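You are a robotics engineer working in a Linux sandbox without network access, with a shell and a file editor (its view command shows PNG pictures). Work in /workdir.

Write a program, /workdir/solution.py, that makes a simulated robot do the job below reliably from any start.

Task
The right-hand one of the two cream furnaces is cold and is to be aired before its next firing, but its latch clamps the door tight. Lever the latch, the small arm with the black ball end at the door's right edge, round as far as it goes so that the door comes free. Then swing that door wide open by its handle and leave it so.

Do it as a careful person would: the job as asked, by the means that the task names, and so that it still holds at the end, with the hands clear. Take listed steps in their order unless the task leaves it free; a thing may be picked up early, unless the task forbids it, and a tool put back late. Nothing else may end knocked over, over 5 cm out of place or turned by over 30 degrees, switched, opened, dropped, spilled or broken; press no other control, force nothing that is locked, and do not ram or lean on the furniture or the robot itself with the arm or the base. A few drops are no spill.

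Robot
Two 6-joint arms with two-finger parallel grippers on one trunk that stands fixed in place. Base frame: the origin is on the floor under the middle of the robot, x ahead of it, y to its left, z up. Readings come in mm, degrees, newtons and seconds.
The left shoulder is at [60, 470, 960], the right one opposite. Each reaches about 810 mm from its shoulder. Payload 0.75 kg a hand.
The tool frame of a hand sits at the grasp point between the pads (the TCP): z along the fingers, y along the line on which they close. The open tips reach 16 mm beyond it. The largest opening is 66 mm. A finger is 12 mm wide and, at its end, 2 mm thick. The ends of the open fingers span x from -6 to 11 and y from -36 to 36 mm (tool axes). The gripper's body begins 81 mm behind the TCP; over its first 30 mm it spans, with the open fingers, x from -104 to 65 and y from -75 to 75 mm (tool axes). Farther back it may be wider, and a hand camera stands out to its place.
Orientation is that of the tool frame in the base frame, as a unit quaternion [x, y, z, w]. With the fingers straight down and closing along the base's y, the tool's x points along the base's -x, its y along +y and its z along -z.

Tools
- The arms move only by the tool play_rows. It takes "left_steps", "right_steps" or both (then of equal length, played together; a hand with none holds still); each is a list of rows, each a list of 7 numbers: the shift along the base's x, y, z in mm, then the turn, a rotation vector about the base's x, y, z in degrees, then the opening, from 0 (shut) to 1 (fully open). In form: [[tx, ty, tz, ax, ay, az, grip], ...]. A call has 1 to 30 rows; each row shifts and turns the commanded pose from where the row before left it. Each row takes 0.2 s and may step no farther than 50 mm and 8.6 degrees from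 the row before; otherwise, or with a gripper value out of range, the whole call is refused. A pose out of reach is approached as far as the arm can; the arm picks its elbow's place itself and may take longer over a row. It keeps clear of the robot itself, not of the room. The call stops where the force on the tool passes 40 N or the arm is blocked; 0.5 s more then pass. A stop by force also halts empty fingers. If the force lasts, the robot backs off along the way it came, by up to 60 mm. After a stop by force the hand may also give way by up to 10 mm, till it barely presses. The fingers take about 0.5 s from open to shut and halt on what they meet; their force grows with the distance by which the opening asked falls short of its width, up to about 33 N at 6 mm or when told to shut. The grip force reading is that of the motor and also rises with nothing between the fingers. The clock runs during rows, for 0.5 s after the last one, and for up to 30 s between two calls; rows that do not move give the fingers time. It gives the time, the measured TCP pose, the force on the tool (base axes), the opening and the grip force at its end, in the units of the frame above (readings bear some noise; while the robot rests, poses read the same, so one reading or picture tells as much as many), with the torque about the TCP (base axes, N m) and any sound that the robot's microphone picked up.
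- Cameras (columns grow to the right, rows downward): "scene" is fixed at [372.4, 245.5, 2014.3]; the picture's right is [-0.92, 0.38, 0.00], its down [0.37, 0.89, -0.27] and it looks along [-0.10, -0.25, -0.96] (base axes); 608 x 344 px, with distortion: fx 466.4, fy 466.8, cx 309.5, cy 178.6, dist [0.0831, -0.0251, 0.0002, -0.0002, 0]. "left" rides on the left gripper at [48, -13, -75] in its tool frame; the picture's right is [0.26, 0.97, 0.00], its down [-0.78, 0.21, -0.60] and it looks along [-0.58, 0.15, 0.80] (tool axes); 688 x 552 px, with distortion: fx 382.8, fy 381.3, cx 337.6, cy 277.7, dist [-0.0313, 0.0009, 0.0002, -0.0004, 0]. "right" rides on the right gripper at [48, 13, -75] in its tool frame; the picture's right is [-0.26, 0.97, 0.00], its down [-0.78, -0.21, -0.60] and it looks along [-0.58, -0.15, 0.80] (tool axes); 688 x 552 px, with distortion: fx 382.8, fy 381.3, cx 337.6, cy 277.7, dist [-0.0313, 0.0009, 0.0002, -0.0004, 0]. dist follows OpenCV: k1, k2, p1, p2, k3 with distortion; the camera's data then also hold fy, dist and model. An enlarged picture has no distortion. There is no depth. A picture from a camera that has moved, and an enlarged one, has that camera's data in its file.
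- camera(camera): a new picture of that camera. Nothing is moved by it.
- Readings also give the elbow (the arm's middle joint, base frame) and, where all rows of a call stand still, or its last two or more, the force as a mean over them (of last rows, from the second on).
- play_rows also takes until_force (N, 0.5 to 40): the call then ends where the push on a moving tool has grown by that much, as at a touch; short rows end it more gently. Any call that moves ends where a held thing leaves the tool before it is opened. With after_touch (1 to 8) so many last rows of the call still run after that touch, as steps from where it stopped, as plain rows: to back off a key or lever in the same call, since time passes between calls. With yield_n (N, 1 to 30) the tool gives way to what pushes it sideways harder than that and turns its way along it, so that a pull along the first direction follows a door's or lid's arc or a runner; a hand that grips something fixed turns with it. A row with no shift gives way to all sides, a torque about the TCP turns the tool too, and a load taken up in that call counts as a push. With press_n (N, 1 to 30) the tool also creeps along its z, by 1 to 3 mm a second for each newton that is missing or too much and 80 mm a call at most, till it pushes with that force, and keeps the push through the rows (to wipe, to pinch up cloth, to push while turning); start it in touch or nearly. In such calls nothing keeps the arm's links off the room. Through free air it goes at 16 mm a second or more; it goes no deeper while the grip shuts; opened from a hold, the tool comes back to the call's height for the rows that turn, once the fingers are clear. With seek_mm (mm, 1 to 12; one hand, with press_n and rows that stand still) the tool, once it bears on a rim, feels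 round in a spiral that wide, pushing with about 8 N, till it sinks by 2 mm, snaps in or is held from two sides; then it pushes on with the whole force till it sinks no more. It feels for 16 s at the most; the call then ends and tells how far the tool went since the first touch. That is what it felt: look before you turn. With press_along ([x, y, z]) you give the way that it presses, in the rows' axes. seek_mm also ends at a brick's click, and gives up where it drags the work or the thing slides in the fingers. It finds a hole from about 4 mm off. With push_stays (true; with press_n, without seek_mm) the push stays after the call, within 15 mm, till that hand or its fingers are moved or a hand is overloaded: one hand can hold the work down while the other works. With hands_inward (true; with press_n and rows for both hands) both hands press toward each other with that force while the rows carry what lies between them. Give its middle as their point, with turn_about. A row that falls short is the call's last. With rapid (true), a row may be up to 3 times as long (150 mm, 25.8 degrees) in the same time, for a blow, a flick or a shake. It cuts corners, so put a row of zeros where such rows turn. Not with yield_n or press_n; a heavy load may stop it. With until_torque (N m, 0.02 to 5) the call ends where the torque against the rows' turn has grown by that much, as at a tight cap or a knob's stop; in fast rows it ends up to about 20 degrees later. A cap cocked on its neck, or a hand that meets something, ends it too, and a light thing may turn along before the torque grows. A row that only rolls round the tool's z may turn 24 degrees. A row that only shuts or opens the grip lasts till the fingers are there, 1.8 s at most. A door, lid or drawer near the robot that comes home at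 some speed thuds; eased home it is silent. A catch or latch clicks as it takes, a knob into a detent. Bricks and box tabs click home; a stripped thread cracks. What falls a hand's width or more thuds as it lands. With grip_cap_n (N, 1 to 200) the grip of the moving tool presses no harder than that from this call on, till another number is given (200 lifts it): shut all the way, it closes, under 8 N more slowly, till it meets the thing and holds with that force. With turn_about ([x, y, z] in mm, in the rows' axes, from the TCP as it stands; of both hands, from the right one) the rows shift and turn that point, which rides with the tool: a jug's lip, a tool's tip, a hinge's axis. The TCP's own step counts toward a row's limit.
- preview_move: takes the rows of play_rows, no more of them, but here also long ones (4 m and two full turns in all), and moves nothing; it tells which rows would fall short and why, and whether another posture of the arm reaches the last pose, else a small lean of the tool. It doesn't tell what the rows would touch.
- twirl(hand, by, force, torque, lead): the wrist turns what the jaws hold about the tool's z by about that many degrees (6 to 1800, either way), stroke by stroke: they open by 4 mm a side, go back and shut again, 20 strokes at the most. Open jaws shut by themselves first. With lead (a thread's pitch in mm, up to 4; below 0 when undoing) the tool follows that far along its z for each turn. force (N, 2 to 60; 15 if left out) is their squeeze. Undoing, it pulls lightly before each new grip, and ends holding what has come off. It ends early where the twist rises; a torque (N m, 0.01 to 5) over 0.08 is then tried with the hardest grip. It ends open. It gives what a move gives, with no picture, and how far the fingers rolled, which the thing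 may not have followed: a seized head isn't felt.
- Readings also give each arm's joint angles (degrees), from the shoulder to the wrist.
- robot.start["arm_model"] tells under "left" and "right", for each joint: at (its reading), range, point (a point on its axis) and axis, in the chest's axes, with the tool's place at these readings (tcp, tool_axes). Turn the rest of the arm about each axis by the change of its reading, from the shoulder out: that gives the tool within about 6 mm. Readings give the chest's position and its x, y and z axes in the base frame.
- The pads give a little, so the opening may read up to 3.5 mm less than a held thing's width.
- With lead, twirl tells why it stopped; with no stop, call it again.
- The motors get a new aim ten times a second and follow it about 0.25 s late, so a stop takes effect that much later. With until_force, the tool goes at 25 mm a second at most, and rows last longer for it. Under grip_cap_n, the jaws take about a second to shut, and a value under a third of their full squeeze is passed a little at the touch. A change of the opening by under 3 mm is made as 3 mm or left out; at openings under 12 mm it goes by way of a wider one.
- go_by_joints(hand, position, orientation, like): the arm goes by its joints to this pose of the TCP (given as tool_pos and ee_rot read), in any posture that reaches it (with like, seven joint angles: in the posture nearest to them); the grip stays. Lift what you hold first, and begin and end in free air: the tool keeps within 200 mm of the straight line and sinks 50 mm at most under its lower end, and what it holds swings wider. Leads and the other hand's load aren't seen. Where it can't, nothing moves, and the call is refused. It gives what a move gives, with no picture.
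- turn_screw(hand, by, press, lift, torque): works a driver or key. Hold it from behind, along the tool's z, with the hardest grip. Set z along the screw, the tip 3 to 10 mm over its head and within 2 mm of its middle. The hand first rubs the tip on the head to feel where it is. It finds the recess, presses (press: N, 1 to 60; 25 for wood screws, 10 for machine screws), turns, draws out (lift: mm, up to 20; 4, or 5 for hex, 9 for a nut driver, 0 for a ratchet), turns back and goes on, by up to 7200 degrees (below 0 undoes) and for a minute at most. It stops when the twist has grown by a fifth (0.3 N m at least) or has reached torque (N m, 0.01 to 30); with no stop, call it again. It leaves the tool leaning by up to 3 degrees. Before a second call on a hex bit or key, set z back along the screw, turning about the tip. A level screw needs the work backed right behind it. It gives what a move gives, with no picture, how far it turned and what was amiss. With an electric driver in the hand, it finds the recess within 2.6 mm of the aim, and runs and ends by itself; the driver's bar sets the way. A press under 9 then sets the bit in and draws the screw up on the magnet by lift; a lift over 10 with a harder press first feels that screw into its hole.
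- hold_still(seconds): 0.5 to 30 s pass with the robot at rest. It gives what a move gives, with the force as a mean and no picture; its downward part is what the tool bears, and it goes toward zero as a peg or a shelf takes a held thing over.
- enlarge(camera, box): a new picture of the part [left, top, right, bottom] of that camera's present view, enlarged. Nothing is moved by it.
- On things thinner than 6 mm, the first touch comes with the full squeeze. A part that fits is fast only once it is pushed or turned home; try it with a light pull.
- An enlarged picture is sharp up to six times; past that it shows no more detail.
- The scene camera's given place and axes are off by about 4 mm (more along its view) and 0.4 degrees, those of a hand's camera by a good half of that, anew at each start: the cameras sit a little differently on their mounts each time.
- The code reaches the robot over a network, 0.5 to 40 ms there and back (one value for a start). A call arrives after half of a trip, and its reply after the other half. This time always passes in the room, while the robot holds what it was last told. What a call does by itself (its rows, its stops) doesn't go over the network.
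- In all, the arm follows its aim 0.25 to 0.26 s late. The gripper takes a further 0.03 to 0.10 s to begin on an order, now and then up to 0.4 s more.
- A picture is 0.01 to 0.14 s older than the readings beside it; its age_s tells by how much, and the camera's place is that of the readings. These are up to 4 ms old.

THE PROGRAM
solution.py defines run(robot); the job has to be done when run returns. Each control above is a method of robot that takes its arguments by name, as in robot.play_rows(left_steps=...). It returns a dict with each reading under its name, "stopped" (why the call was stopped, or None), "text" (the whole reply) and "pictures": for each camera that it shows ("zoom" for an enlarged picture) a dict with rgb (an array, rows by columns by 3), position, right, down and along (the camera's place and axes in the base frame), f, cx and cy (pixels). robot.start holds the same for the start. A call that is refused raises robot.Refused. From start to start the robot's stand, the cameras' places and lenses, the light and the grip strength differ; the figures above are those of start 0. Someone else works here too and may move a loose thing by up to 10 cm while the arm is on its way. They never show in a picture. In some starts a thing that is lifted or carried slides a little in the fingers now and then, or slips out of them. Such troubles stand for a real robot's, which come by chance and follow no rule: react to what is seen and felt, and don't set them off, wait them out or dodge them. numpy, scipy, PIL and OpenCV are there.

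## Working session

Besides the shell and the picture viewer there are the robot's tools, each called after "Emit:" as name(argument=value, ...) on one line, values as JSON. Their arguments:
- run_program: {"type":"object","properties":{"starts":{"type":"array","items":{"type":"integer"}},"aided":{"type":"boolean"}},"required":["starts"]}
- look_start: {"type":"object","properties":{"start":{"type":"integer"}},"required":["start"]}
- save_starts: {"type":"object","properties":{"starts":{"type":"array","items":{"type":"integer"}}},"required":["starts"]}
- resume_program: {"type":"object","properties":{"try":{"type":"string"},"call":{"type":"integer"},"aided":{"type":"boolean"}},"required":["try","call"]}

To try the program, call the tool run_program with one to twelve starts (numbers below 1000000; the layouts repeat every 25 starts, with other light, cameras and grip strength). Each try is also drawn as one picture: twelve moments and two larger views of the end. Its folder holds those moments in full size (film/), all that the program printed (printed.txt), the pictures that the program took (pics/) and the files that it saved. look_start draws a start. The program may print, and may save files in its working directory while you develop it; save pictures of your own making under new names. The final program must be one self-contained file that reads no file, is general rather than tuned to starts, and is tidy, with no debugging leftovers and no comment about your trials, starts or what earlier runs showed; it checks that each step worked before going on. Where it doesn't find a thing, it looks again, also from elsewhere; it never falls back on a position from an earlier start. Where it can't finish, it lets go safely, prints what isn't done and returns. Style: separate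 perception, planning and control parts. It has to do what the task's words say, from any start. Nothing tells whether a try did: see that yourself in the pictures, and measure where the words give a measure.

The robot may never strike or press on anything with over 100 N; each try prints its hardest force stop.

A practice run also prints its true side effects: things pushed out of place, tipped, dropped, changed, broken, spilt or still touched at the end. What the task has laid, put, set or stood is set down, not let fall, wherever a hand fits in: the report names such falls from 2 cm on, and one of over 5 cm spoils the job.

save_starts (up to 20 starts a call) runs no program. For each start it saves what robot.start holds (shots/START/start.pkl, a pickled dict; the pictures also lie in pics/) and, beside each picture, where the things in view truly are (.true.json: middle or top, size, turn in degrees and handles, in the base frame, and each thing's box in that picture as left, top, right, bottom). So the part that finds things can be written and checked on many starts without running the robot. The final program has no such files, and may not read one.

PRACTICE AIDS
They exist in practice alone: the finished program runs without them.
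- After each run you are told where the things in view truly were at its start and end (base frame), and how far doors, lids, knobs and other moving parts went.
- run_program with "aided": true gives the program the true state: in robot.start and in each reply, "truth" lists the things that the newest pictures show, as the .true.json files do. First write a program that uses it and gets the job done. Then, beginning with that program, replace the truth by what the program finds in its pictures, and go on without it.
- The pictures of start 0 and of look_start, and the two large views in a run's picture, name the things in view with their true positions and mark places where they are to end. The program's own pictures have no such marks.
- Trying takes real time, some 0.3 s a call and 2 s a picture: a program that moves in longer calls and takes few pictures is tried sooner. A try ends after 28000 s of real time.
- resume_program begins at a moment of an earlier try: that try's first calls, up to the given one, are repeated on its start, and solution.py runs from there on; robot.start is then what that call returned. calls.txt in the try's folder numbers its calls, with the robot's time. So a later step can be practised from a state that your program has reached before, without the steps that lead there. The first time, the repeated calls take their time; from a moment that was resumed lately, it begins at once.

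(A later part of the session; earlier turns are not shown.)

```bash
cd /workdir && cat src/a_model.py src/c_plan.py
```

```text
"""Air the right-hand furnace: lever its latch round, then swing its door wide open by the handle.

Lengths are in mm, angles in degrees, forces in newtons. Poses are 4 x 4 matrices.
"""
import itertools

import cv2
import numpy as np
from scipy.ndimage import map_coordinates
from scipy.optimize import least_squares
from scipy.spatial.transform import Rotation


class Failed(Exception):
    """A step of the job could not be done."""


# ----------------------------------------------------------------------------- geometry

X, Y, Z = np.eye(3)


def unit(v):
    return v / np.linalg.norm(v, axis=-1, keepdims=True)


def pose(position=(0, 0, 0), rotation=np.eye(3)):
    position, rotation = np.asarray(position, float), np.asarray(rotation, float)
    out = np.zeros(np.broadcast_shapes(position.shape[:-1], rotation.shape[:-2]) + (4, 4))
    out[..., :3, :3], out[..., :3, 3], out[..., 3, 3] = rotation, position, 1
    return out


def shift(x=0, y=0, z=0):
    return pose((x, y, z))


def turn(axis, angle=1):
    """Turn about an axis through the origin; without an angle the axis is a rotation vector."""
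    vector = np.radians(np.asarray(angle, float)[..., None] * axis)
    return pose(rotation=Rotation.from_rotvec(vector.reshape(-1, 3)).as_matrix().reshape(vector.shape + (3,)))


def turn_of(frame):
    return np.degrees(Rotation.from_matrix(frame[:3, :3]).as_rotvec())


def inverse(frame):
    return np.linalg.inv(frame)


def place(frame, points):
    """Points given in a frame, expressed in its parent."""
    return np.asarray(points, float) @ np.swapaxes(frame[..., :3, :3], -1, -2) + (
        frame[..., None, :3, 3] if frame.ndim > 2 else frame[:3, 3])


def aim(position, heading, pitch, roll):
    """Tool pose: fingers along a heading, pitched downward; at roll 0 the camera hangs below."""
    return pose(position) @ turn(Z, heading) @ turn(Y, 90 + np.asarray(pitch)) @ turn(Z, roll)


def wrap(angle):
    return (angle + 180) % 360 - 180


# ----------------------------------------------------------------------------- the arms

SHOULDER = {"left": np.array([60., 470, 960]), "right": np.array([60., -470, 960])}
MIRROR = {"left": np.array([-1, 1, 1, -1, 1, -1]), "right": np.ones(6)}
JOINT_RANGE = np.array([[-175, 175], [-104, 70], [2, 178], [-175, 175], [-105, 126], [-175, 175]])
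JOINT_STIFFNESS = np.array([130, 190, 260, 85, 85, 10])  # N m per radian
UPPER_ARM, FOREARM, HAND = np.array([59.55, 0, 300]), 300.0, 199.7
FULL_GAP = 66.0


def link_frames(hand, joints):
    """Frames of the upper arm, the forearm and the tool."""
    q = np.moveaxis(joints * MIRROR[hand], -1, 0)
    upper = pose(SHOULDER[hand]) @ turn(Z, q[0]) @ turn(Y, q[1])
    fore = upper @ pose(UPPER_ARM) @ turn(Y, q[2])
    return upper, fore, fore @ shift(z=FOREARM) @ turn(Z, q[3]) @ turn(Y, q[4]) @ turn(Z, q[5]) @ shift(z=HAND)


def tool_pose(hand, joints):
    return link_frames(hand, joints)[2]


def postures(hand, tool):
    """The four joint solutions for tool poses, as (..., 4, 6); NaN where there is none."""
    wrist = tool[..., :3, 3] - HAND * tool[..., :3, 2] - SHOULDER[hand]
    length, crook = np.linalg.norm(UPPER_ARM), np.arctan2(UPPER_ARM[0], UPPER_ARM[2])
    cosine = ((wrist ** 2).sum(-1) - length ** 2 - FOREARM ** 2) / (2 * length * FOREARM)
    bend = np.arccos(np.clip(cosine, -1, 1))
    found = []
    for side in (1, -1):
        yaw = np.arctan2(side * wrist[..., 1], side * wrist[..., 0])
        lean = (np.arctan2(side * np.hypot(wrist[..., 0], wrist[..., 1]), wrist[..., 2]) - crook
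                - np.arctan2(FOREARM * np.sin(bend), length + FOREARM * np.cos(bend)))
        rest = turn(Y, -np.degrees(lean + bend + crook)) @ turn(Z, -np.degrees(yaw)) @ tool
        for flip in (1, -1):
            found.append(np.stack([yaw, lean, bend + crook,
                                   np.arctan2(flip * rest[..., 1, 2], flip * rest[..., 0, 2]),
                                   flip * np.arccos(np.clip(rest[..., 2, 2], -1, 1)),
                                   np.arctan2(flip * rest[..., 2, 1], -flip * rest[..., 2, 0])], -1))
    joints = np.degrees(np.stack(found, -2)) * MIRROR[hand]
    return np.where((np.abs(cosine) <= 1)[..., None, None], joints, np.nan)


def joint_room(joints):
    """Degrees left to the nearest joint limit."""
    room = np.minimum(joints - JOINT_RANGE[:, 0], JOINT_RANGE[:, 1] - joints).min(-1)
    return np.nan_to_num(room, nan=-180)


def nearest_posture(hand, tool, joints):
    options = postures(hand, tool)
    options = options[joint_room(options) > 0]
    if not len(options):
        raise Failed(f"the {hand} arm cannot reach a pose")
    return options[np.abs(options - joints).sum(1).argmin()]


def yielded(hand, joints, force):
    """The joint aims with which the soft arm, standing at these joints, pushes with a force."""
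    lever = (tool_pose(hand, joints + 0.01 * np.eye(6)) - tool_pose(hand, joints))[:, :3, 3] / 1000 / np.radians(0.01)
    return joints + np.degrees(lever @ force / JOINT_STIFFNESS)


def hull(hand, joints, gap):
    """Spheres that cover an arm, as centres and radii; the last six are the fingers' ends."""
    upper = [(0, 0, z, 32) for z in range(110, 261, 50)]
    upper += [(x, y, z, 32) for x, z in ((0, 0), (0, 55), (0, 300), (60, 300)) for y in (-28, 28)]
    fore = [(0, y, 50, 28) for y in (-25, 25)] + [(0, 0, z, 32) for z in range(100, 301, 40)]
    tool = [(0, 0, -165, 38), (0, 0, -125, 40), (-50, 0, -100, 22), (-88, 0, -100, 22),
            (50, 0, -100, 38), (0, -35, -98, 26), (0, 35, -98, 26)]
    tool += [(x, side * (gap / 2 + y), z, r) for side in (-1, 1) for x, y, z, r in ((5, 22, -72, 22), (5, 15, -45, 17))]
    tool += [(2, side * (gap / 2 + y), z, r) for side in (-1, 1) for y, z, r in ((9, -22, 11), (5, -4, 8), (1, 11, 5))]
    links = [np.array(spheres, float) for spheres in (upper, fore, tool)]
    centres = [place(frame, link[:, :3]) for frame, link in zip(link_frames(hand, joints), links)]
    return np.concatenate(centres, -2), np.concatenate(links)[:, 3]


# ----------------------------------------------------------------------------- the furnace
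# Its frame lies on the door's hinge at the latch's height: x into the furnace, y to the left.
# The door's frame is the same one, turned with the door.

BALL_RADIUS, CRANK = 16.4, 27.0
LATCH_AXIS = np.array([-70., -398, 0])
LATCH_TRAVEL, DOOR_TRAVEL = 120.0, 110.0
HANDLE = np.array([-54., -335, -76])
BODY_BOX = ((34, -412, -280), (520, 32, 212))
LEAF_BOX = ((-30, -355, -116), (28, 0, 130))
DOOR_BOXES = [LEAF_BOX, ((28, -310, -75), (42, -60, 90)), ((-8, -382, -15), (28, -355, 22))]
HANDLE_BOX = ((-59, -340, -110), (-30, -330, -42))
LATCH_BOXES = [((-87, -430, -18), (0, -355, 45)), ((0, -414, -40), (34, -355, 52))]
BEHIND_FRONT = ((34, -3000, -2000), (3000, 3000, 2000))
NEIGHBOUR = shift(y=534)
ROBOT_BOXES = [((-3000, -3000, 0), (3000, 3000, 852)), ((-225, -25, 800), (-175, 25, 2000))] + [
    box for y in (-470, 470) for box in (((-150, y - 50, 800), (-30, y + 50, 915)), ((0, y - 60, 800), (120, y + 60, 925)))]
ELBOW_ROOM = 900.0


def door_frame(angle):
    return turn(Z, -np.asarray(angle))


def latch_frame(angle):
    """Frame at the ball's centre, turned with the latch."""
    return pose(LATCH_AXIS) @ turn(X, angle) @ shift(y=CRANK)


def ball_at(angle):
    return latch_frame(angle)[..., :3, 3]


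# ----------------------------------------------------------------------------- planning

REST = np.array([-55., -45, 112, 0, 110, 0])
STANDOFF, BACK_OFF = 70.0, 45.0
HANDLE_GAP, RELEASE_GAP = 32.0, 22.0
LATCH_LAG, LATCH_SLIP = 15.0, 60.0


def box_distance(points, frame, boxes):
    low, high = np.array(boxes, float).transpose(1, 0, 2)
    local = place(inverse(frame), points)[..., None, :]
    outside = np.maximum(low - local, local - high)
    return (np.linalg.norm(np.maximum(outside, 0), axis=-1) + np.minimum(outside.max(-1), 0)).min(-1)


def sphere_distance(centres, radii, others, other_radii):
    between = np.linalg.norm(centres[..., :, None, :] - others[..., None, :, :], axis=-1)
    return (between - radii[:, None] - other_radii).min((-1, -2))


class Room:
    """What one arm has to keep clear of: the furnaces, the robot's deck, itself and the other arm."""

    def __init__(self, hand, furnace, other_joints):
        self.hand, self.furnace = hand, furnace
        self.other = hull("left" if hand == "right" else "right", other_joints, FULL_GAP)

    def clearance(self, joints, gap=FULL_GAP, door=None, working=False):
        """Free distance round the arm; negative where it collides or the joints are out of range."""
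        result = np.full(joints.shape[:-1], -1000.0)
        valid = joint_room(joints) > 4
        if not valid.any():
            return result
        centres, radii = hull(self.hand, joints[valid], gap)
        if self.furnace is None:
            distance = 310 - centres[..., 0]
        else:
            frame = self.furnace.frame
            leaf = frame @ door_frame(self.furnace.door if door is None else door)
            distance = np.minimum(box_distance(centres, frame @ NEIGHBOUR, LATCH_BOXES + [BEHIND_FRONT, LEAF_BOX, HANDLE_BOX]),
                                  box_distance(centres, leaf, DOOR_BOXES))
            grips = np.minimum(box_distance(centres, frame, LATCH_BOXES), box_distance(centres, leaf, [HANDLE_BOX]))
            if working:
                distance[:, -6:] += 25
                grips[:, -10:] = np.inf
            distance = np.minimum(distance, grips)
        distance = np.minimum(distance, ELBOW_ROOM - np.abs(centres[..., 1]))
        distance[:, 12:] = np.minimum(distance[:, 12:], box_distance(centres[:, 12:], pose(), ROBOT_BOXES))
        result[valid] = np.min([(distance - radii).min(1), sphere_distance(centres, radii, *self.other),
                                sphere_distance(centres[:, 20:], radii[20:], centres[:, :8], radii[:8]) + 10], 0)
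        return result


def route(room, start, goal, gap):
    """Joint waypoints from start to goal that keep clear of the room."""
    ends = room.clearance(np.array([start, goal]), gap)
    margin = min(35, ends.max() - 8)

    def free(a, b):
        line = np.linspace(a, b, int(np.abs(b - a).max() / 4) + 2)
        from_ends = np.abs(line[:, None] - np.array([start, goal])).max(2)
        return (room.clearance(line, gap) >= np.minimum((ends - 3 + 0.3 * from_ends).min(1), margin)).all()

    def length(path):
        return np.linalg.norm(np.diff(path, axis=0) * (1, 1, 1, 0.4, 0.5, 0.2), axis=1).sum()

    if free(start, goal):
        return [goal]
    random = np.random.default_rng(0)
    vias = start + random.random((900, 1)) * (goal - start) + random.normal(size=(900, 6)) * random.uniform(5, 60, (900, 1))
    vias = sorted(vias[room.clearance(vias, gap) > margin], key=lambda via: length([start, via, goal]))
    firsts, lasts = [], []
    for via in vias:
        first, last = free(start, via), free(via, goal)
        if first and last:
            return [via, goal]
        firsts, lasts = firsts + [via] * int(first), lasts + [via] * int(last)
    for pair in sorted(itertools.product(firsts[:30], lasts[:30]), key=lambda pair: length([start, *pair, goal])):
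        if free(*pair):
            return [*pair, goal]
    raise Failed(f"the {room.hand} arm finds no free way")


def strain(joints):
    """How near postures come to a joint limit, a stretched elbow or a straight wrist."""
    shortfalls = [(15 - joint_room(joints)) / 5, (60 - joints[..., 2]) / 10, (30 - np.abs(joints[..., 4])) / 8]
    return np.nan_to_num((np.maximum(shortfalls, 0) ** 2).sum(0), nan=np.inf)


def easiest(room, tools, joints, margin):
    """The free posture for one of these tool poses that is most easily taken from the present one."""
    options = postures(room.hand, tools).reshape(-1, 6)
    options = options[room.clearance(options) > margin]
    if not len(options):
        raise Failed(f"the {room.hand} arm finds no free posture")
    return options[(strain(options) + np.abs(options - joints).sum(1) / 100).argmin()]


def viewpoints(room, picture, parts):
    """Postures from which the hand's camera sees these parts of the furnace well: the best first, each unlike the others."""
    furnace = room.furnace
    grid = np.array(list(itertools.product((150, 240, 330), range(-560, 141, 100), range(-60, 61, 20), (-90, 0, 90))), float)
    spots = np.stack([grid[:, 0], furnace.frame[1, 3] + grid[:, 1], np.full(len(grid), furnace.frame[2, 3] + 30)], 1)
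    tools = aim(spots, grid[:, 2], 20, grid[:, 3])
    options = postures(room.hand, tools)
    effort = np.where(room.clearance(options) > 40, strain(options) + np.abs(options - REST).sum(-1) / 400, np.inf)
    rated = []
    for tool, joints, efforts in zip(tools, options, effort):
        if efforts.min() < 2:
            camera = tool @ picture.mount
            points, _, weights, part = furnace.outline(camera[:3, 3])
            seen = place(inverse(camera) @ furnace.frame, points)
            worth = weights * np.isin(part, parts) * picture.shows(seen) * np.minimum(1, 320 / np.linalg.norm(seen, axis=1))
            rated.append((worth.sum() - 10 * efforts.min(), joints[efforts.argmin()]))
    chosen = []
    for _, joints in sorted(rated, key=lambda entry: -entry[0]):
        if all(np.abs(joints - other).max() > 40 for other in chosen):
            chosen.append(joints)
    return chosen


def latch_grip(furnace, angle, back=0.0, roll=0.0):
    """Tool pose at the ball: fingers along the latch's axis, closing along the ball's way."""
    return furnace.frame @ latch_frame(angle) @ aim((-back, 0, 0), 0, 0, roll - 90)


def plan_latch(room, angle):
    """The posture in front of the ball, and the hand's roll, from which the wrist can turn the latch to its stop."""
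    best = (np.inf, None, None)
    for roll in (-LATCH_LAG, 180 - LATCH_LAG):
        turns = np.linspace(angle, LATCH_TRAVEL, 13)
        tools = [latch_grip(room.furnace, angle, back, roll) for back in (STANDOFF, STANDOFF / 2)]
        tools += [latch_grip(room.furnace, a, 0, roll + slip) for a, slip in zip(turns, np.linspace(0, LATCH_SLIP, 13))]
        paths = postures(room.hand, np.array(tools))
        smooth = np.abs(np.diff(paths, axis=0)).max((0, 2)) < 40
        costs = np.where(smooth & (room.clearance(paths, 40, working=True).min(0) > 0), strain(paths).sum(0) + abs(roll) / 45, np.inf)
        if costs.min() < best[0]:
            best = (costs.min(), paths[0, costs.argmin()], roll)
    if best[1] is None:
        raise Failed("the latch is out of reach")
    return best[1:]


def handle_grip(furnace, door, slant, pitch, roll, back=0.0):
    """Tool pose at the handle; slant is the fingers' heading against the door's normal."""
    return furnace.frame @ door_frame(door) @ aim(HANDLE, slant, pitch, roll) @ shift(z=-back)


class Swing:
    """One hold on the handle: the door angles passed, the hand's slant at each, and the posture to begin from."""

    def __init__(self, angles, slants, pitch, roll, standoff):
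        self.angles, self.slants, self.pitch, self.roll, self.standoff = angles, slants, pitch, roll, standoff

    def grip(self, furnace, door, back=0.0):
        return handle_grip(furnace, door, np.interp(door, self.angles, self.slants), self.pitch, self.roll, back)


def plan_swing(room, limit):
    """The hold on the handle that opens the door farthest, up to a limit; None if the hand cannot take it.

    The handle is a round bar, so the hand may slant on it as the door turns; dynamic programming picks that slant.
    """
    furnace = room.furnace
    angles = np.linspace(furnace.door, limit, max(2, int((limit - furnace.door) / 3) + 2))
    roll, pitch, slant = np.meshgrid((0., 180), (10., 20, 30), np.arange(-30., 79, 3), indexing="ij")

    def reachable(door, back, gap, among):
        joints = postures(room.hand, handle_grip(furnace, door, slant, pitch, roll, back))
        joints[~among] = np.nan
        return joints, room.clearance(joints, gap, door, working=True)

    def backed_off(joints, door, distance, gap, among):
        for back in (distance / 2, distance):
            after, clearance = reachable(door, back, gap, among)
            among, joints = among & (clearance > 10) & (np.abs(after - joints).max(-1) < 30), after
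        return joints, among

    onward, later, value = [], None, None
    for door in angles[::-1]:
        joints, clearance = reachable(door, 0, 10, np.ones(slant.shape + (4,), bool))
        usable = (clearance > 10) & (joints[..., 2] > 35)
        cost = strain(joints) + (np.maximum(25 - clearance, 0) / 6) ** 2 + ((slant / 45) ** 2 + roll / 900)[..., None]
        choices = [np.where(backed_off(joints, door, BACK_OFF, RELEASE_GAP, usable)[1], 100 * (limit - door), np.inf)]
        for step in (-1, 0, 1) if onward else ():
            jump = np.abs(np.roll(later, -step, 2) - joints).max(-1)
            choices.append(np.where(jump < 18, np.roll(value, -step, 2) + 0.5 * abs(step) + (jump / 12) ** 2, np.inf))
        later, value = joints, np.where(usable, cost + np.min(choices, 0), np.inf)
        onward.insert(0, np.argmin(choices, 0))

    square = np.isfinite(value) & (np.abs(slant) <= 21)[..., None]
    standoff, can_come = backed_off(later, furnace.door, STANDOFF, HANDLE_GAP, square)
    if not can_come.any():
        return None
    r, p, s, branch = first = np.unravel_index(np.where(can_come, value, np.inf).argmin(), value.shape)
    slants = []
    for choice in onward:
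        slants.append(slant[r, p, s])
        if choice[r, p, s, branch] == 0:
            break
        s += choice[r, p, s, branch] - 2
    return Swing(angles[:len(slants)], slants, pitch[r, p, 0], roll[r, p, 0], standoff[first])
```

```bash
cd /workdir && cat src/d_ctl.py src/e_job.py; cat dev/hooks.py; cat build.sh
```

```text
# ----------------------------------------------------------------------------- control

WEIGHT_AID = np.array([0, 0, 3.0])
EMPTY_GAP = 2.0


class Arm:
    """Moves one arm. Its poses and joints are the readings as corrected by the survey."""

    def __init__(self, robot, hand, survey):
        self.robot, self.hand, self.survey = robot, hand, survey
        self.reading = robot.start
        self.command = self.read_tool
        self.opening = FULL_GAP

    @property
    def read_tool(self):
        rotation = Rotation.from_quat(self.reading[self.hand + "_ee_rot"]).as_matrix()
        return pose(self.reading[self.hand + "_tool_pos"], rotation)

    @property
    def read_joints(self):
        return np.delete(self.reading[self.hand + "_joint angles"], 2)

    @property
    def joints(self):
        return self.read_joints + self.survey.offsets[self.hand]

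    @property
    def tool(self):
        return tool_pose(self.hand, self.joints) @ inverse(tool_pose(self.hand, self.read_joints)) @ self.read_tool

    @property
    def gap(self):
        return self.reading[self.hand + "_finger_gap"]

    def picture(self):
        data = self.robot.camera(camera=self.hand)["pictures"][self.hand]
        return Picture(data, self.read_tool, self.tool, self.gap)

    def accept(self, reading, command):
        """Take in a reply; True unless the move was stopped."""
        self.reading = reading
        self.command = self.read_tool if reading["stopped"] else command
        return not reading["stopped"]

    def go(self, goal):
        """Go to a posture by the joints, in pieces short enough to stay on the straight line between them."""
        pieces = int(np.abs((goal - self.joints) * (1, 1, 1, 0.7, 0.7, 0.5)).max() / 35) + 1
        for joints in np.linspace(self.joints, goal, pieces + 1)[1:] - self.survey.offsets[self.hand]:
            joints = np.clip(joints, JOINT_RANGE[:, 0] + 1, JOINT_RANGE[:, 1] - 1)
            tool = tool_pose(self.hand, joints)
            try:
                reading = self.robot.go_by_joints(
                    hand=self.hand, position=tool[:3, 3].tolist(), like=np.insert(joints, 2, 0).tolist(),
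                    orientation=Rotation.from_matrix(tool[:3, :3]).as_quat().tolist())
            except self.robot.Refused as refusal:
                raise Failed(f"the {self.hand} arm refused a move: {refusal}")
            if not self.accept(reading, tool):
                raise Failed(f"the {self.hand} arm was stopped on its way")

    def play(self, command, row_length=10.0, rest=0):
        """Move the commanded pose along a straight line, then stand still for some rows."""
        move, twist = command[:3, 3] - self.command[:3, 3], turn_of(command @ inverse(self.command))
        count = min(int(max(np.linalg.norm(move) / row_length, np.linalg.norm(twist) / 6)) + 1, 30 - rest)
        grip = self.opening / FULL_GAP
        rows = [[*(move / count).tolist(), *(twist / count).tolist(), grip]] * count + [[0] * 6 + [grip]] * rest
        return self.accept(self.robot.play_rows(**{self.hand + "_steps": rows}), command)

    def set_opening(self, gap):
        self.opening = gap
        self.play(self.command, rest=3)

    def nudge(self, target, gain=1.0):
        """Move the command by what the tool lacks of a target, which keeps the allowance for the arm's sag."""
        tool = self.tool
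        rotation = turn(gain * turn_of(target @ inverse(tool))) @ self.command
        return self.play(pose(self.command[:3, 3] + gain * (target[:3, 3] - tool[:3, 3]), rotation[:3, :3]))

    def settle(self, target, tolerance=1.5):
        """Bring the tool to a nearby target; False if something is in the way."""
        for gain in (1, 0.8, 0.8, 0.8):
            if np.linalg.norm(target[:3, 3] - self.tool[:3, 3]) < tolerance:
                break
            if not self.nudge(target, gain):
                return False
        return True

    def push(self, target, force, row_length=10.0):
        """Head for a pose with the soft joints strained so that the hand pushes with a force there."""
        joints = yielded(self.hand, nearest_posture(self.hand, target, self.joints), force + WEIGHT_AID)
        return self.play(tool_pose(self.hand, joints - self.survey.offsets[self.hand]), row_length)

    def stiffness(self, direction):
        """Newtons for each millimetre that the tool is held back along a direction."""
        give = tool_pose(self.hand, yielded(self.hand, self.joints, direction)) - tool_pose(self.hand, self.joints)
        return 1 / (give[:3, 3] @ direction)

    def let_go(self, gap, back):
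        """Stop pushing, open the fingers and draw them straight back."""
        self.push(self.tool, np.zeros(3))
        held = self.tool
        self.set_opening(gap)
        for distance in (min(back, 25), back):
            self.nudge(held @ shift(z=-distance))


def lever_latch(arm, furnace):
    """With the ball in the fingers, turn the latch to its stop by wrist and arm together; returns the angle felt.

    The push along the ball's way grows while the latch lags behind the wrist and shrinks while it keeps up.
    """
    to_furnace = inverse(furnace.frame)
    taken = to_furnace @ arm.tool
    axis = taken[:3, 3] - (ball_at(furnace.latch) - LATCH_AXIS)
    angle, roll, force, stalls = furnace.latch, 0.0, 12.0, 0
    while stalls < (2 if angle > LATCH_TRAVEL - 25 else 5) and roll < angle - furnace.latch + LATCH_SLIP and arm.gap > 22:
        ahead = turn(X, angle + 7)[:3, :3]
        wrist = turn(X, roll + 12) @ taken
        arm.push(furnace.frame @ pose(axis + CRANK * ahead[:, 1], wrist[:3, :3]), force * furnace.frame[:3, :3] @ ahead[:, 2], 20)
        now = to_furnace @ arm.tool
        crank = now[:3, 3] - axis
        advance = wrap(np.degrees(np.arctan2(crank[2], crank[1])) - angle)
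        angle, roll = angle + advance, roll + turn_of(now @ inverse(turn(X, roll) @ taken))[0]
        stalls = stalls + 1 if advance < 2.5 else 0
        force = np.clip(force + np.clip(0.7 * (8 - advance), -2, 3), 6, 22)
    return angle


def swing_door(arm, furnace, swing):
    """With the handle in the fingers, lead the door along its arc; returns the angle reached.

    Each step starts from where the hand is, so no strain builds up against the hinge.
    """
    to_furnace = inverse(furnace.frame)
    taken = place(to_furnace, arm.tool[:3, 3])
    radius = np.linalg.norm(taken[:2])
    to_stop = swing.angles[-1] > DOOR_TRAVEL - 1
    end = swing.angles[-1] + (4 if to_stop else 0)
    angle, force, stalls = furnace.door, 3.0, 0
    while angle < end - 0.7 and stalls < (1 if angle > DOOR_TRAVEL - 3 else 7):
        spot = place(to_furnace, arm.tool[:3, 3])
        spot[2] = taken[2]
        way = furnace.frame[:3, :3] @ unit(np.cross(spot, Z))
        stiffness = arm.stiffness(way)
        careful = stalls or angle < 3 or angle > DOOR_TRAVEL - 9
        step = min(np.clip(10 / stiffness, 4, 12) if careful else 24, np.radians(end - angle) * radius)
        ahead = np.degrees(step / radius)
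        target = pose(place(furnace.frame @ door_frame(ahead), spot), swing.grip(furnace, angle + ahead)[:3, :3])
        arm.push(target, force * way, 8)
        if arm.gap < EMPTY_GAP:
            break
        now = place(to_furnace, arm.tool[:3, 3])
        advance = np.degrees(np.arctan2(np.cross(now, spot)[2], now[:2] @ spot[:2]))
        angle += advance
        stalls = stalls + 1 if advance < 0.3 * ahead else 0
        force = np.clip(force + np.clip(0.6 * stiffness * np.radians(0.85 * ahead - advance) * radius, -5, 4), 0, 28)
    return angle


# ----------------------------------------------------------------------------- the job

SEARCH_POSES = [[((240, -330, 1110), -35), ((190, -270, 1110), 0)],
                [((250, -560, 1130), -45), ((220, -420, 1080), -10), ((190, -150, 1080), -10)],
                [((170, -10, 1110), 0)]]
HANDOVER = 28.0
LATCH_DONE = LATCH_TRAVEL - 6
WIDE_OPEN = 85.0


class Job:
    def __init__(self, robot):
        self.survey = Survey()
        self.left, self.right = (Arm(robot, hand, self.survey) for hand in ("left", "right"))
        self.furnace = None
        self.holding = None
        self.undone = ["the latch is not levered round", "the door is not swung wide open"]

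    def room(self, arm):
        return Room(arm.hand, self.furnace, (self.right if arm is self.left else self.left).joints)

    def travel(self, arm, goal):
        for waypoint in route(self.room(arm), arm.joints, goal, max(arm.opening, arm.gap)):
            arm.go(waypoint)

    def rest(self, arm):
        self.travel(arm, REST)

    def note(self, arm, seen):
        """Add a sighting to the survey; returns it as seen with the arm's new corrections."""
        from_tool = inverse(arm.tool) @ seen.frame
        self.survey.add(arm.hand, arm.read_joints, from_tool)
        self.furnace = Furnace(self.survey.frame, seen.door, seen.latch)
        return Furnace(arm.tool @ from_tool, seen.door, seen.latch, seen.match)

    def look(self, arm, door_doubt=0.01, latch_doubt=0.01):
        """The furnace as this hand's camera sees it now, or None."""
        picture = arm.picture()
        place_doubt, turn_doubt = (5, 1.5) if self.survey.count(arm.hand) else (12, 3.5)
        for factor in (1, 2):
            doubt = factor * np.array([place_doubt] * 3 + [turn_doubt] * 3 + [door_doubt, latch_doubt])
            seen = fit_furnace(picture, self.furnace, arm.tool[:3, 3], doubt, 700 * factor)
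            if seen.match > FAIR_MATCH:
                return self.note(arm, seen) if seen.door < 1 else seen
        return None

    def look_around(self, arm, parts, wanted=1, **doubts):
        """Look from the best viewpoints until enough of them have shown the furnace; returns the last sighting."""
        for joints in viewpoints(self.room(arm), arm.picture(), parts)[:wanted + 3]:
            self.travel(arm, joints)
            seen = self.look(arm, **doubts)
            wanted -= seen is not None
            if not wanted:
                return seen
        raise Failed(f"the {arm.hand} camera does not make out the furnace")

    def find_furnace(self):
        """Draw both arms in, find the right-hand furnace, and survey it with both cameras."""
        for arm in (self.left, self.right):
            arm.go(np.concatenate([arm.joints[:1], REST[1:5], arm.joints[5:]]))
            arm.go(REST)
        arm, found = self.right, []
        for group in SEARCH_POSES:
            for position, heading in group:
                self.travel(arm, easiest(self.room(arm), aim(position, heading, 20, -90), arm.joints, 20))
                found += [(furnace, arm.read_joints, arm.tool) for furnace in furnaces_in(arm.picture())]
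            if found:
                break
        else:
            raise Failed("no furnace was found")
        rightmost = min(furnace.frame[1, 3] for furnace, _, _ in found)
        for furnace, joints, tool in found:
            if furnace.frame[1, 3] < rightmost + 200:
                self.survey.add("right", joints, inverse(tool) @ furnace.frame)
        self.furnace = Furnace(self.survey.frame)
        self.look_around(self.left, (0, 1, 2, 3), wanted=2)
        self.rest(self.left)

    def see_latch(self):
        """Measure the latch's angle from in front of its axis."""
        arm = self.right
        views = self.furnace.frame @ aim(LATCH_AXIS + (-STANDOFF - 30, 10, 0), 0, 5, -90)
        self.travel(arm, easiest(self.room(arm), views, arm.joints, 15))
        return self.look(arm, latch_doubt=20) or self.look_around(arm, (1, 3), latch_doubt=30)

    def take_ball(self):
        """Centre the fingers on the ball by sight and shut them; returns the furnace as seen, or None on a miss."""
        arm = self.right
        standoff, roll = plan_latch(self.room(arm), self.furnace.latch)
        self.travel(arm, standoff)
        seen = self.look(arm) or self.furnace
        for back in (30, 0, 0, 0, 0, 0, 0):
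            ball = find_ball(arm.picture(), seen.ball())
            if ball is not None:
                seen = Furnace(pose(ball - seen.ball()) @ seen.frame, seen.door, seen.latch)
            target = latch_grip(seen, seen.latch, back, roll)
            if not back and (np.abs(place(inverse(arm.tool), seen.ball())) < (1.5, 3, 3)).all():
                break
            arm.nudge(target, 0.9)
        self.holding = arm
        arm.set_opening(0)
        return seen if 27 < arm.gap < 38 else None

    def free_latch(self):
        for _ in range(5):
            seen = self.take_ball()
            if seen:
                self.furnace.latch = lever_latch(self.right, seen)
            self.release(FULL_GAP, STANDOFF)
            if self.see_latch().latch > LATCH_DONE:
                return
        raise Failed("the latch does not go round to its stop")

    def take_handle(self, arm, swing):
        """Bring the fingers round the handle by sight and shut them; returns the furnace as seen, or None on a miss."""
        arm.set_opening(FULL_GAP)
        self.travel(arm, swing.standoff)
        seen = self.look(arm, door_doubt=2 if self.furnace.door > 1 else 0.01)
        if not seen:
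            return None
        self.holding = arm
        arm.set_opening(HANDLE_GAP)
        arm.settle(swing.grip(seen, seen.door, 25), 2)
        arm.settle(swing.grip(seen, seen.door), 2)
        arm.set_opening(0)
        return seen if EMPTY_GAP < arm.gap < 16 else None

    def pull_door(self, arm, swing):
        seen = self.take_handle(arm, swing)
        if seen:
            self.furnace.door = swing_door(arm, seen, swing)
        self.release(RELEASE_GAP, BACK_OFF)
        self.rest(arm)
        arm.set_opening(FULL_GAP)

    def open_door(self):
        """The right hand pulls the door ajar until the left one can take it; the left one swings it wide."""
        for _ in range(6):
            swing = plan_swing(self.room(self.left), DOOR_TRAVEL) if self.furnace.door > HANDOVER / 2 else None
            if self.furnace.door > WIDE_OPEN and (swing is None or swing.angles[-1] < self.furnace.door + 6):
                return
            arm = self.left if swing else self.right
            swing = swing or plan_swing(self.room(arm), self.furnace.door + HANDOVER)
            if swing is None:
                raise Failed("the handle is out of reach")
            self.pull_door(arm, swing)
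            if arm is self.left:
                self.furnace.door = self.look_around(self.right, (1, 2), door_doubt=4).door
                self.rest(self.right)
        if self.furnace.door < WIDE_OPEN:
            raise Failed("the door does not come wide open")

    def release(self, gap, back):
        arm, self.holding = self.holding, None
        if arm:
            arm.let_go(gap, back)

    def give_up(self):
        """Let go and draw the arms in, as far as that is safe."""
        try:
            self.release(min(self.holding.gap + 14, FULL_GAP) if self.holding else FULL_GAP, BACK_OFF)
            self.rest(self.right)
            self.rest(self.left)
        except Failed as failure:
            print(f"The arms stay where they are: {failure}.")

    def do(self):
        self.find_furnace()
        self.free_latch()
        self.undone.pop(0)
        self.open_door()
        self.undone.pop(0)


def run(robot):
    job = Job(robot)
    try:
        job.do()
        print(f"Done: the latch is at {job.furnace.latch:.0f} degrees and the door stands open at {job.furnace.door:.0f}.")
    except (Failed, robot.Refused) as failure:
        job.give_up()
        print(f"Not done, because {failure}: {' and '.join(job.undone)}.")


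# ---- development hooks
import pickle as _pk, time as _tm
np.set_printoptions(precision=1,suppress=True,linewidth=250)
_out=open('out.txt','w');_S=dict(n=0,tag='')
def dbg(*a): print(*a,file=_out);_out.flush()
def _truth(r):
    T={t['name']:t for t in r.get('truth',[])}
    return 'L',T.get('right furnace latch',{}).get('now'),'D',T.get('right furnace door',{}).get('now')
_acc=Arm.accept
def _accept(s,r,c):
    ok=_acc(s,r,c);h=s.hand
    dbg(' ',h[0],_S['tag'],'t',r['clock'],'p',s.tool[:3,3],'lag',c[:3,3]-s.read_tool[:3,3],'F',r[h+'_contact_force'],'gap',s.gap,'q',s.read_joints.round(),*_truth(r),'STOP '+r['stopped'][:150] if r['stopped'] else '');_S['tag']=''
    if 'short' in r['text']: dbg('     TEXT',[l for l in r['text'].split('\n') if 'short' in l][:2])
    return ok
Arm.accept=_accept
_push=Arm.push
def _p(s,t,f,*a):
    _S['tag']='push%.1f'%np.linalg.norm(f);return _push(s,t,f,*a)
Arm.push=_p
_fit=fit_furnace
def fit_furnace(P,guess,pivot,doubt,*a,**k):
    F=_fit(P,guess,pivot,doubt,*a,**k)
    if F.match>0.55 or doubt[0]!=12 or doubt[5]!=6:
        _S['n']+=1;n=_S['n']
        dbg('FIT',n,'match %.2f door %.1f latch %.1f'%(F.match,F.door,F.latch),'guess %.1f %.1f'%(guess.door,guess.latch),'dhandle',F.handle()-guess.handle(),'drot',turn_of(F.frame@inverse(guess.frame)),'at',F.frame[:3,3])
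        o=np.clip(P.rgb*1.3,0,255).astype(np.uint8);pts=F.outline(P.camera[:3,3])[0];c=place(inverse(P.camera)@F.frame,pts)
        for p in P.project(c[c[:,2]>5]):
            if np.abs(p).max()<2000: cv2.circle(o,(int(round(p[0]*4)),int(round(p[1]*4))),5,(255,0,0),-1,cv2.LINE_AA,2)
        cv2.putText(o,'%d m%.2f d%.1f l%.1f'%(n,F.match,F.door,F.latch),(10,540),0,.8,(0,255,0),2);cv2.imwrite('fit%02d.jpg'%n,o[...,::-1])
        m=P.maps;P.maps=None;g=P.grey;P.grey=None;_pk.dump((P.__dict__,guess.__dict__,pivot,doubt,F.__dict__),open('fit%02d.pkl'%n,'wb'));P.maps=m;P.grey=g
    return F
_fb=find_ball
def find_ball(P,g):
    b=_fb(P,g);dbg('BALL',None if b is None else place(inverse(P.tool),b),'moved',None if b is None else b-g);return b
def _wrap(cls,name):
    f=getattr(cls,name)
    def g(s,*a,**k):
        dbg('>>',name,*[x.hand if isinstance(x,Arm) else (x.angles[[0,-1]],x.pitch,x.roll,np.array(x.slants)[[0,-1]]) if isinstance(x,Swing) else x for x in a])
        r=f(s,*a,**k)
        if name in('find_furnace','free_latch','pull_door'): dbg('<<',name,s.furnace.frame[:3,3],turn_of(s.furnace.frame),s.furnace.door,s.furnace.latch,s.survey.offsets)
        return r
    setattr(cls,name,g)
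for _n in ('find_furnace','free_latch','take_ball','see_latch','take_handle','pull_door','release','rest','look_around','give_up'): _wrap(Job,_n)

_lg=Arm.let_go
def _letgo(s,*a):
    P=s.picture();_S['n']+=1;cv2.imwrite('fit%02d.jpg'%_S['n'],np.clip(P.rgb*1.4,0,255).astype(np.uint8)[...,::-1]);dbg('HELD',_S['n'])
    if s.gap>20: find_ball(P,s.tool[:3,3])
    return _lg(s,*a)
Arm.let_go=_letgo
#!/bin/bash
cd /workdir; cat src/[a-e]_*.py > solution.py
for f in "$@"; do cat dev/$f.py >> solution.py; done
python3 -m py_compile solution.py && echo built
```

```bash
cd /workdir && cat src/b_perc.py; ls runs/013_start2 runs/013_start2/film; tail -20 runs/013_start2/calls.txt
```

```text
# ----------------------------------------------------------------------------- perception

DIRECTIONS = 12
LABEL_CHANNEL = DIRECTIONS
SURE_MATCH, FAIR_MATCH = 0.68, 0.55
LABEL = np.array([(-30, -108.3, -112), (-30, -24.2, -112), (-30, -24.2, -35.8), (-30, -108.3, -35.8)])
DOOR_FACE = [(-26.5, -354.5, -113), (-26.5, -18, -113), (-26.5, -18, 129), (-26.5, -354.5, 129)]
DOOR_BACK = [(22, -18, -113), (22, -355.5, -113), (22, -355.5, 125), (22, -18, 125)]
BODY_FRONT = [(33.3, y, z) for y, z in ((-412.2, 211.8), (-412.2, -183.6), (-399.6, -277), (-352.2, -277),
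                                        (-327.7, -183.6), (-52.7, -183.6), (-28.3, -277), (19.1, -277),
                                        (31.9, -183.6), (31.9, 211.8), (-412.2, 211.8))]
LATCH_BLOCK = [(9, -413.3, -33), (9, -386.4, -33), (9, -386.4, 52), (9, -413.3, 52), (9, -413.3, -33)]


def samples(lines, spacing):
    """Points along polylines, with the line's direction at each."""
    points, along = [], []
    for line in lines:
        for a, b in zip(np.array(line[:-1], float), np.array(line[1:], float)):
            count = max(2, int(np.linalg.norm(b - a) / spacing))
            points += list(a + np.outer((np.arange(count) + 0.5) / count, b - a))
            along += [unit(b - a)] * count
    return np.array(points), np.array(along)


def hidden(eye, points, box):
    """Whether a box stands between the eye and each point."""
    low, high = np.array(box[0]) + 7, np.array(box[1]) - 7
    ends = (np.stack([low, high])[:, None] - eye) / (points - eye + 1e-9)
    enter, leave = ends.min(0).max(1), ends.max(0).min(1)
    return (enter < leave) & (enter < 1) & (leave > 0)


class Picture:
    """A hand camera's picture, with maps of the distance to its edges."""

    def __init__(self, data, read_tool, tool, gap):
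        axes = Rotation.from_matrix(np.array([data["right"], data["down"], data["along"]]).T).as_matrix()
        self.mount = inverse(read_tool) @ pose(data["position"], axes)
        self.camera, self.tool = tool @ self.mount, tool
        self.focal, self.centre = np.array([data["f"], data.get("fy", data["f"])]), np.array([data["cx"], data["cy"]])
        matrix = np.array([[self.focal[0], 0, self.centre[0]], [0, self.focal[1], self.centre[1]], [0, 0, 1]])
        self.rgb = cv2.undistort(np.ascontiguousarray(data["rgb"]), matrix, np.array(data.get("dist", np.zeros(5)), float))
        self.grey = cv2.GaussianBlur(self.rgb.astype(np.float32).mean(2), (0, 0), 0.8)
        self.free = self.beside_fingers(gap)
        self.maps = None

    def project(self, points):
        """Pixels of points given in the camera's frame."""
        return points[..., :2] / np.maximum(points[..., 2:], 1e-3) * self.focal + self.centre

    def rays(self, pixels):
        return unit(np.concatenate([(pixels - self.centre) / self.focal, np.ones(pixels.shape[:-1] + (1,))], -1))

    def beside_fingers(self, gap):
        free = np.zeros(self.grey.shape, np.uint8)
        free[6:-6, 6:-6] = 1
        for side in (-1, 1):
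            corners = [(x, side * (gap / 2 + y), z) for xs, ys, z in (((-7, 11), (0, 4), 17), ((-22, 14), (0, 46), -62))
                       for x in xs for y in ys]
            outline = self.project(place(inverse(self.mount), corners))
            cv2.fillConvexPoly(free, cv2.convexHull(outline.round().astype(np.int32)), 0)
        return cv2.erode(free, np.ones((9, 9), np.uint8)) > 0

    def shows(self, points):
        """Whether points given in the camera's frame fall in the picture, beside the fingers."""
        pixels = np.clip(self.project(points), 0, np.array(self.grey.shape[::-1]) - 1).astype(int)
        return self.free[pixels[..., 1], pixels[..., 0]]

    def edges(self):
        """For each direction, where a straight edge of that direction runs."""
        rows, columns = np.mgrid[-16:17, -16:17]
        angles = np.arange(DIRECTIONS) * np.pi / DIRECTIONS
        strengths = []
        for angle in angles:
            along = columns * np.cos(angle) + rows * np.sin(angle)
            across = rows * np.cos(angle) - columns * np.sin(angle)
            kernel = across * np.exp(-across ** 2 / 4 - along ** 2 / 90)
            strengths.append(np.abs(cv2.filter2D(self.grey, -1, kernel / np.abs(kernel).sum())))
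        strongest = np.max(strengths, 0)
        floor = np.maximum(5.5 * np.median(np.array(strengths)[:, self.free]), 0.65 * strongest)
        found = []
        for angle, strength in zip(angles, strengths):
            step = (int(round(np.cos(angle))), -int(round(np.sin(angle))))
            crest = (strength >= np.roll(strength, step, (0, 1))) & (strength >= np.roll(strength, np.negative(step), (0, 1)))
            found.append(crest & (strength > floor) & self.free)
        return found

    def label_outline(self):
        red, green, blue = cv2.GaussianBlur(self.rgb.astype(np.float32), (0, 0), 1).transpose(2, 0, 1) + 4
        yellow = ((blue < 0.58 * green) & (green > 0.68 * red) & (green < 1.1 * red) & (green > 35)).astype(np.uint8)
        contours = cv2.findContours(yellow, cv2.RETR_EXTERNAL, cv2.CHAIN_APPROX_SIMPLE)[0]
        hulls = [cv2.convexHull(contour) for contour in contours if cv2.contourArea(contour) > 150]
        return cv2.polylines(np.zeros_like(yellow), hulls, True, 1) > 0

    def distances(self, pixels, channels):
        """Distance from each pixel to the nearest edge of its channel; NaN where nothing can be seen."""
        if self.maps is None:
            self.maps = np.array([cv2.distanceTransform((~mask).astype(np.uint8), cv2.DIST_L2, 3)
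                                  for mask in self.edges() + [self.label_outline()]])
            self.maps[:, ~self.free] = np.nan
        pixels = np.clip(pixels + 0.5, 0, np.array(self.grey.shape[::-1]) - 1).astype(int)
        return self.maps[channels, pixels[..., 1], pixels[..., 0]]


def measure_ball(picture, centre, spread=0.4):
    """Fit the ball's outline near a guess in the camera's frame: its centre and the share of the outline found."""
    random = np.random.default_rng(0)
    around = np.linspace(0, 2 * np.pi, 72, endpoint=False)[:, None, None]
    for width in (spread, 0.2):
        axis, size = unit(centre), np.arcsin(min(BALL_RADIUS / np.linalg.norm(centre), 0.6))
        side = unit(np.cross(axis, Y))
        cone = size * np.linspace(1 - width, 1 + width, 61)[:, None]
        rays = axis * np.cos(cone) + (np.cos(around) * side + np.sin(around) * np.cross(axis, side)) * np.sin(cone)
        levels = map_coordinates(picture.grey, picture.project(rays).transpose(2, 0, 1)[::-1], order=1, mode="nearest")
        rim = rays[np.arange(len(rays)), np.gradient(levels, axis=1).argmax(1)]
        triples = rim[random.random((200, len(rim))).argsort(1)[:, :3]]
        normals = unit(np.cross(triples[:, 1] - triples[:, 0], triples[:, 2] - triples[:, 0]))
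        angles = np.arccos(np.clip(np.abs(normals @ rim.T), 0, 1))
        own = np.arccos(np.clip(np.abs((normals * triples[:, 0]).sum(1)), 0, 1))
        agree = np.abs(angles - own[:, None]) < max(0.8 / picture.focal[0], 0.025 * size)
        agree = agree[agree.sum(1).argmax()]
        plane = np.linalg.lstsq(rim[agree], np.ones(agree.sum()), rcond=None)[0]
        centre = unit(plane) * BALL_RADIUS / np.sqrt(max(1 - 1 / (plane @ plane), 1e-6))
    return centre, agree.mean()


def darkness(picture, radius):
    """How much darker a disc of that radius is than its surroundings, at each pixel."""
    reach = int(1.5 * radius)
    distance = np.hypot(*np.mgrid[-reach:reach + 1, -reach:reach + 1]) / radius
    ring, disc = (distance > 1.1) & (distance < 1.45), distance < 0.9
    return cv2.filter2D(np.log(picture.grey + 10), -1, ring / ring.sum() - disc / disc.sum())


def find_ball(picture, guess):
    """The ball's place near where it is expected, or None."""
    centre = place(inverse(picture.camera), guess)
    radius = BALL_RADIUS / np.linalg.norm(centre) * picture.focal[0]
    rows, columns = np.indices(picture.grey.shape)
    column, row = picture.project(centre)
    score = np.where(np.hypot(columns - column, rows - row) < 1.8 * radius + 15, darkness(picture, radius), -np.inf)
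    pixel = np.array(np.unravel_index(score.argmax(), score.shape)[::-1], float)
    found, share = measure_ball(picture, picture.rays(pixel) * np.linalg.norm(centre))
    return place(picture.camera, found) if share > 0.5 and np.linalg.norm(found - centre) < 45 else None


def all_balls(picture):
    """Places of all dark round things that could be a latch's ball."""
    balls = []
    for radius in (8, 11, 15, 20, 27, 36, 48):
        score = darkness(picture, radius)
        peaks = (score >= cv2.dilate(score, np.ones((2 * radius + 1,) * 2, np.uint8))) & (score > 0.5) & picture.free
        for pixel in np.argwhere(peaks)[:, ::-1].astype(float):
            centre, share = measure_ball(picture, picture.rays(pixel) * BALL_RADIUS / radius * picture.focal[0])
            ball = place(picture.camera, centre)
            if share > 0.55 and np.linalg.norm(centre) < 900 and all(np.linalg.norm(ball - b) > 60 for b in balls):
                balls.append(ball)
    return balls


class Furnace:
    """Where a furnace stands, and how far its door and its latch are turned."""

    def __init__(self, frame, door=0.0, latch=0.0, match=0.0):
        self.frame, self.door, self.latch, self.match = frame, door, latch, match

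    def ball(self):
        return place(self.frame, ball_at(self.latch))

    def handle(self):
        return place(self.frame @ door_frame(self.door), HANDLE)

    def outline(self, eye):
        """The edges seen from a place: points, directions, weights and part (body, door, label, ball)."""
        eye = place(inverse(self.frame), eye)
        door = door_frame(self.door)
        bar, upright = samples([[HANDLE - 24 * Z, HANDLE + 24 * Z]], 6)
        rim = 4 * unit(np.cross(HANDLE - place(inverse(door), eye), Z))
        sight = unit(ball_at(self.latch) - eye)
        spokes = turn(sight, np.arange(0, 360, 20.0))[:, :3, :3] @ unit(np.cross(sight, Z))
        groups = [(*samples([BODY_FRONT], 14), 1, 0), (*samples([LATCH_BLOCK], 10), 1, 0),
                  (*samples([DOOR_FACE + DOOR_FACE[:1], DOOR_BACK], 10), 1, 1),
                  (*samples([[DOOR_FACE[0], DOOR_BACK[1]], [DOOR_FACE[3], DOOR_BACK[2]]], 10), 1, 1),
                  (bar + rim, upright, 1.5, 1), (bar - rim, upright, 1.5, 1),
                  (*samples([list(LABEL) + [LABEL[0]]], 12), 2, 2),
                  (ball_at(self.latch) + BALL_RADIUS * spokes, np.cross(sight, spokes), 2, 3)]
        points, along = (np.concatenate([group[i] for group in groups]) for i in (0, 1))
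        weights, parts = (np.concatenate([np.full(len(group[0]), group[i]) for group in groups]) for i in (2, 3))
        swings = (parts == 1) | (parts == 2)
        points[swings], along[swings] = place(door, points[swings]), place(door, along[swings])
        seen = ~hidden(place(inverse(door), eye), place(inverse(door), points), LEAF_BOX)
        seen &= ~hidden(eye, points, BODY_BOX)
        return points[seen], along[seen], weights[seen], parts[seen]


def fit_furnace(picture, guess, pivot, doubt, count=700, rounds=22):
    """Fit the furnace's edges to a picture by a narrowing random search round a guess.

    doubt gives the guess's standard errors: shift (3), turn about the pivot (3), door and latch.
    """
    random, doubt = np.random.default_rng(0), np.array(doubt, float)
    to_camera = inverse(picture.camera)

    def frames(change):
        return pose(pivot + change[..., :3]) @ turn(change[..., 3:6]) @ pose(-pivot) @ guess.frame

    def furnace(change):
        return Furnace(frames(change), guess.door + change[6], guess.latch + change[7])

    def misses(middle, changes):
        now = furnace(middle)
        points, along, weights, parts = now.outline(picture.camera[:3, 3])
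        ends = picture.project(place(to_camera @ now.frame, np.stack([points, points + along])))
        slope = np.arctan2(*(ends[1] - ends[0]).T[::-1])
        channels = np.where(parts == 2, LABEL_CHANNEL, np.round(slope / np.pi * DIRECTIONS).astype(int) % DIRECTIONS)
        body = to_camera @ frames(changes)
        door = body @ door_frame(changes[:, 6] - middle[6])
        ball = body @ pose(ball_at(guess.latch + changes[:, 7]) - ball_at(now.latch))
        seen = np.concatenate([place(frame, points[parts == i]) for i, frame in enumerate((body, door, door, ball))], 1)
        return picture.distances(picture.project(seen), channels), weights

    def costs(middle, trials, reach):
        distances, weights = misses(middle * doubt, trials * doubt)
        return np.nan_to_num(distances / (distances + reach), nan=0.55) @ weights + 0.7 * (trials ** 2).sum(1)

    middle, spread = np.zeros(8), np.eye(8)
    for reach in np.geomspace(20, 2, rounds):
        trials = random.multivariate_normal(middle, spread, count)
        best = trials[costs(middle, trials, reach).argsort()[:count // 12]]
        spread = 0.75 * (best - middle).T @ (best - middle) / len(best) + 0.25 * spread
        middle = best.mean(0)
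    found = furnace(middle * doubt)
    distances, weights = misses(middle * doubt, (middle * doubt)[None])
    found.match = (distances[0] < 2.5) @ weights / max(np.isfinite(distances[0]) @ weights, 80)
    return found


def furnaces_in(picture):
    """All furnaces with a shut door that a picture shows."""
    found = []
    for ball in all_balls(picture):
        if 900 < ball[2] < 1250:
            guess = Furnace(pose(ball - ball_at(0)))
            found.append(fit_furnace(picture, guess, ball, (12, 12, 12, 3, 3, 6, 0.01, 0.01)))
    return [furnace for furnace in found if furnace.match > SURE_MATCH]


class Survey:
    """Works out the furnace's place and the errors of the joint readings from all sightings together."""

    OFFSET_DOUBT = np.array([1.5, 0.7, 0.7, 2, 1.5, 4])

    def __init__(self):
        self.sightings = []
        self.offsets = {"left": np.zeros(6), "right": np.zeros(6)}
        self.frame = None

    def add(self, hand, read_joints, furnace_from_tool):
        self.sightings.append((hand, read_joints, furnace_from_tool))
        first = tool_pose(hand, read_joints) @ furnace_from_tool
        origin = pose(first[:3, 3]) if self.frame is None else self.frame

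        def unpack(values):
            return {"left": values[:6], "right": values[6:12]}, origin @ pose(values[12:15]) @ turn(Z, values[15])

        def errors(values):
            offsets, frame = unpack(values)
            out = [values[:6] / self.OFFSET_DOUBT, values[6:12] / self.OFFSET_DOUBT]
            for side, joints, seen in self.sightings:
                error = seen @ inverse(frame) @ tool_pose(side, joints + offsets[side])
                out += [error[:3, 3] / 3.5, turn_of(error) / 0.5]
            return np.concatenate(out)

        start = np.concatenate([self.offsets["left"], self.offsets["right"], np.zeros(4)])
        self.offsets, self.frame = unpack(least_squares(errors, start, loss="soft_l1", f_scale=1.5).x)

    def count(self, hand):
        return sum(side == hand for side, _, _ in self.sightings)
runs/013_start2:
calls.txt
film
film.png
fit01.jpg
fit01.pkl
fit02.jpg
fit02.pkl
fit03.jpg
fit03.pkl
fit04.jpg
fit04.pkl
fit05.jpg
fit06.jpg
fit06.pkl
fit07.jpg
fit07.pkl
fit08.jpg
fit09.jpg
fit09.pkl
fit10.jpg
fit11.jpg
fit11.pkl
out.txt
pics
printed.txt
solution.py

runs/013_start2/film:
00_0s.png
01_17s.png
02_29s.png
03_47s.png
04_65s.png
05_82s.png
06_93s.png
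07_111s.png
08_135s.png
09_160s.png
10_179s.png
11_202s.png
145 176.4 s go_by_joints
146 177.8 s go_by_joints
147 179.1 s go_by_joints
148 180.4 s go_by_joints
149 181.8 s go_by_joints
150 183.1 s go_by_joints
151 184.6 s play_rows
152 184.6 s camera
153 187.2 s go_by_joints
154 188.5 s go_by_joints
155 189.8 s go_by_joints
156 191.0 s go_by_joints
157 192.2 s go_by_joints
158 193.5 s go_by_joints
159 193.5 s camera
160 196.3 s go_by_joints
161 197.5 s go_by_joints
162 198.8 s go_by_joints
163 200.2 s go_by_joints
164 201.6 s go_by_joints
```

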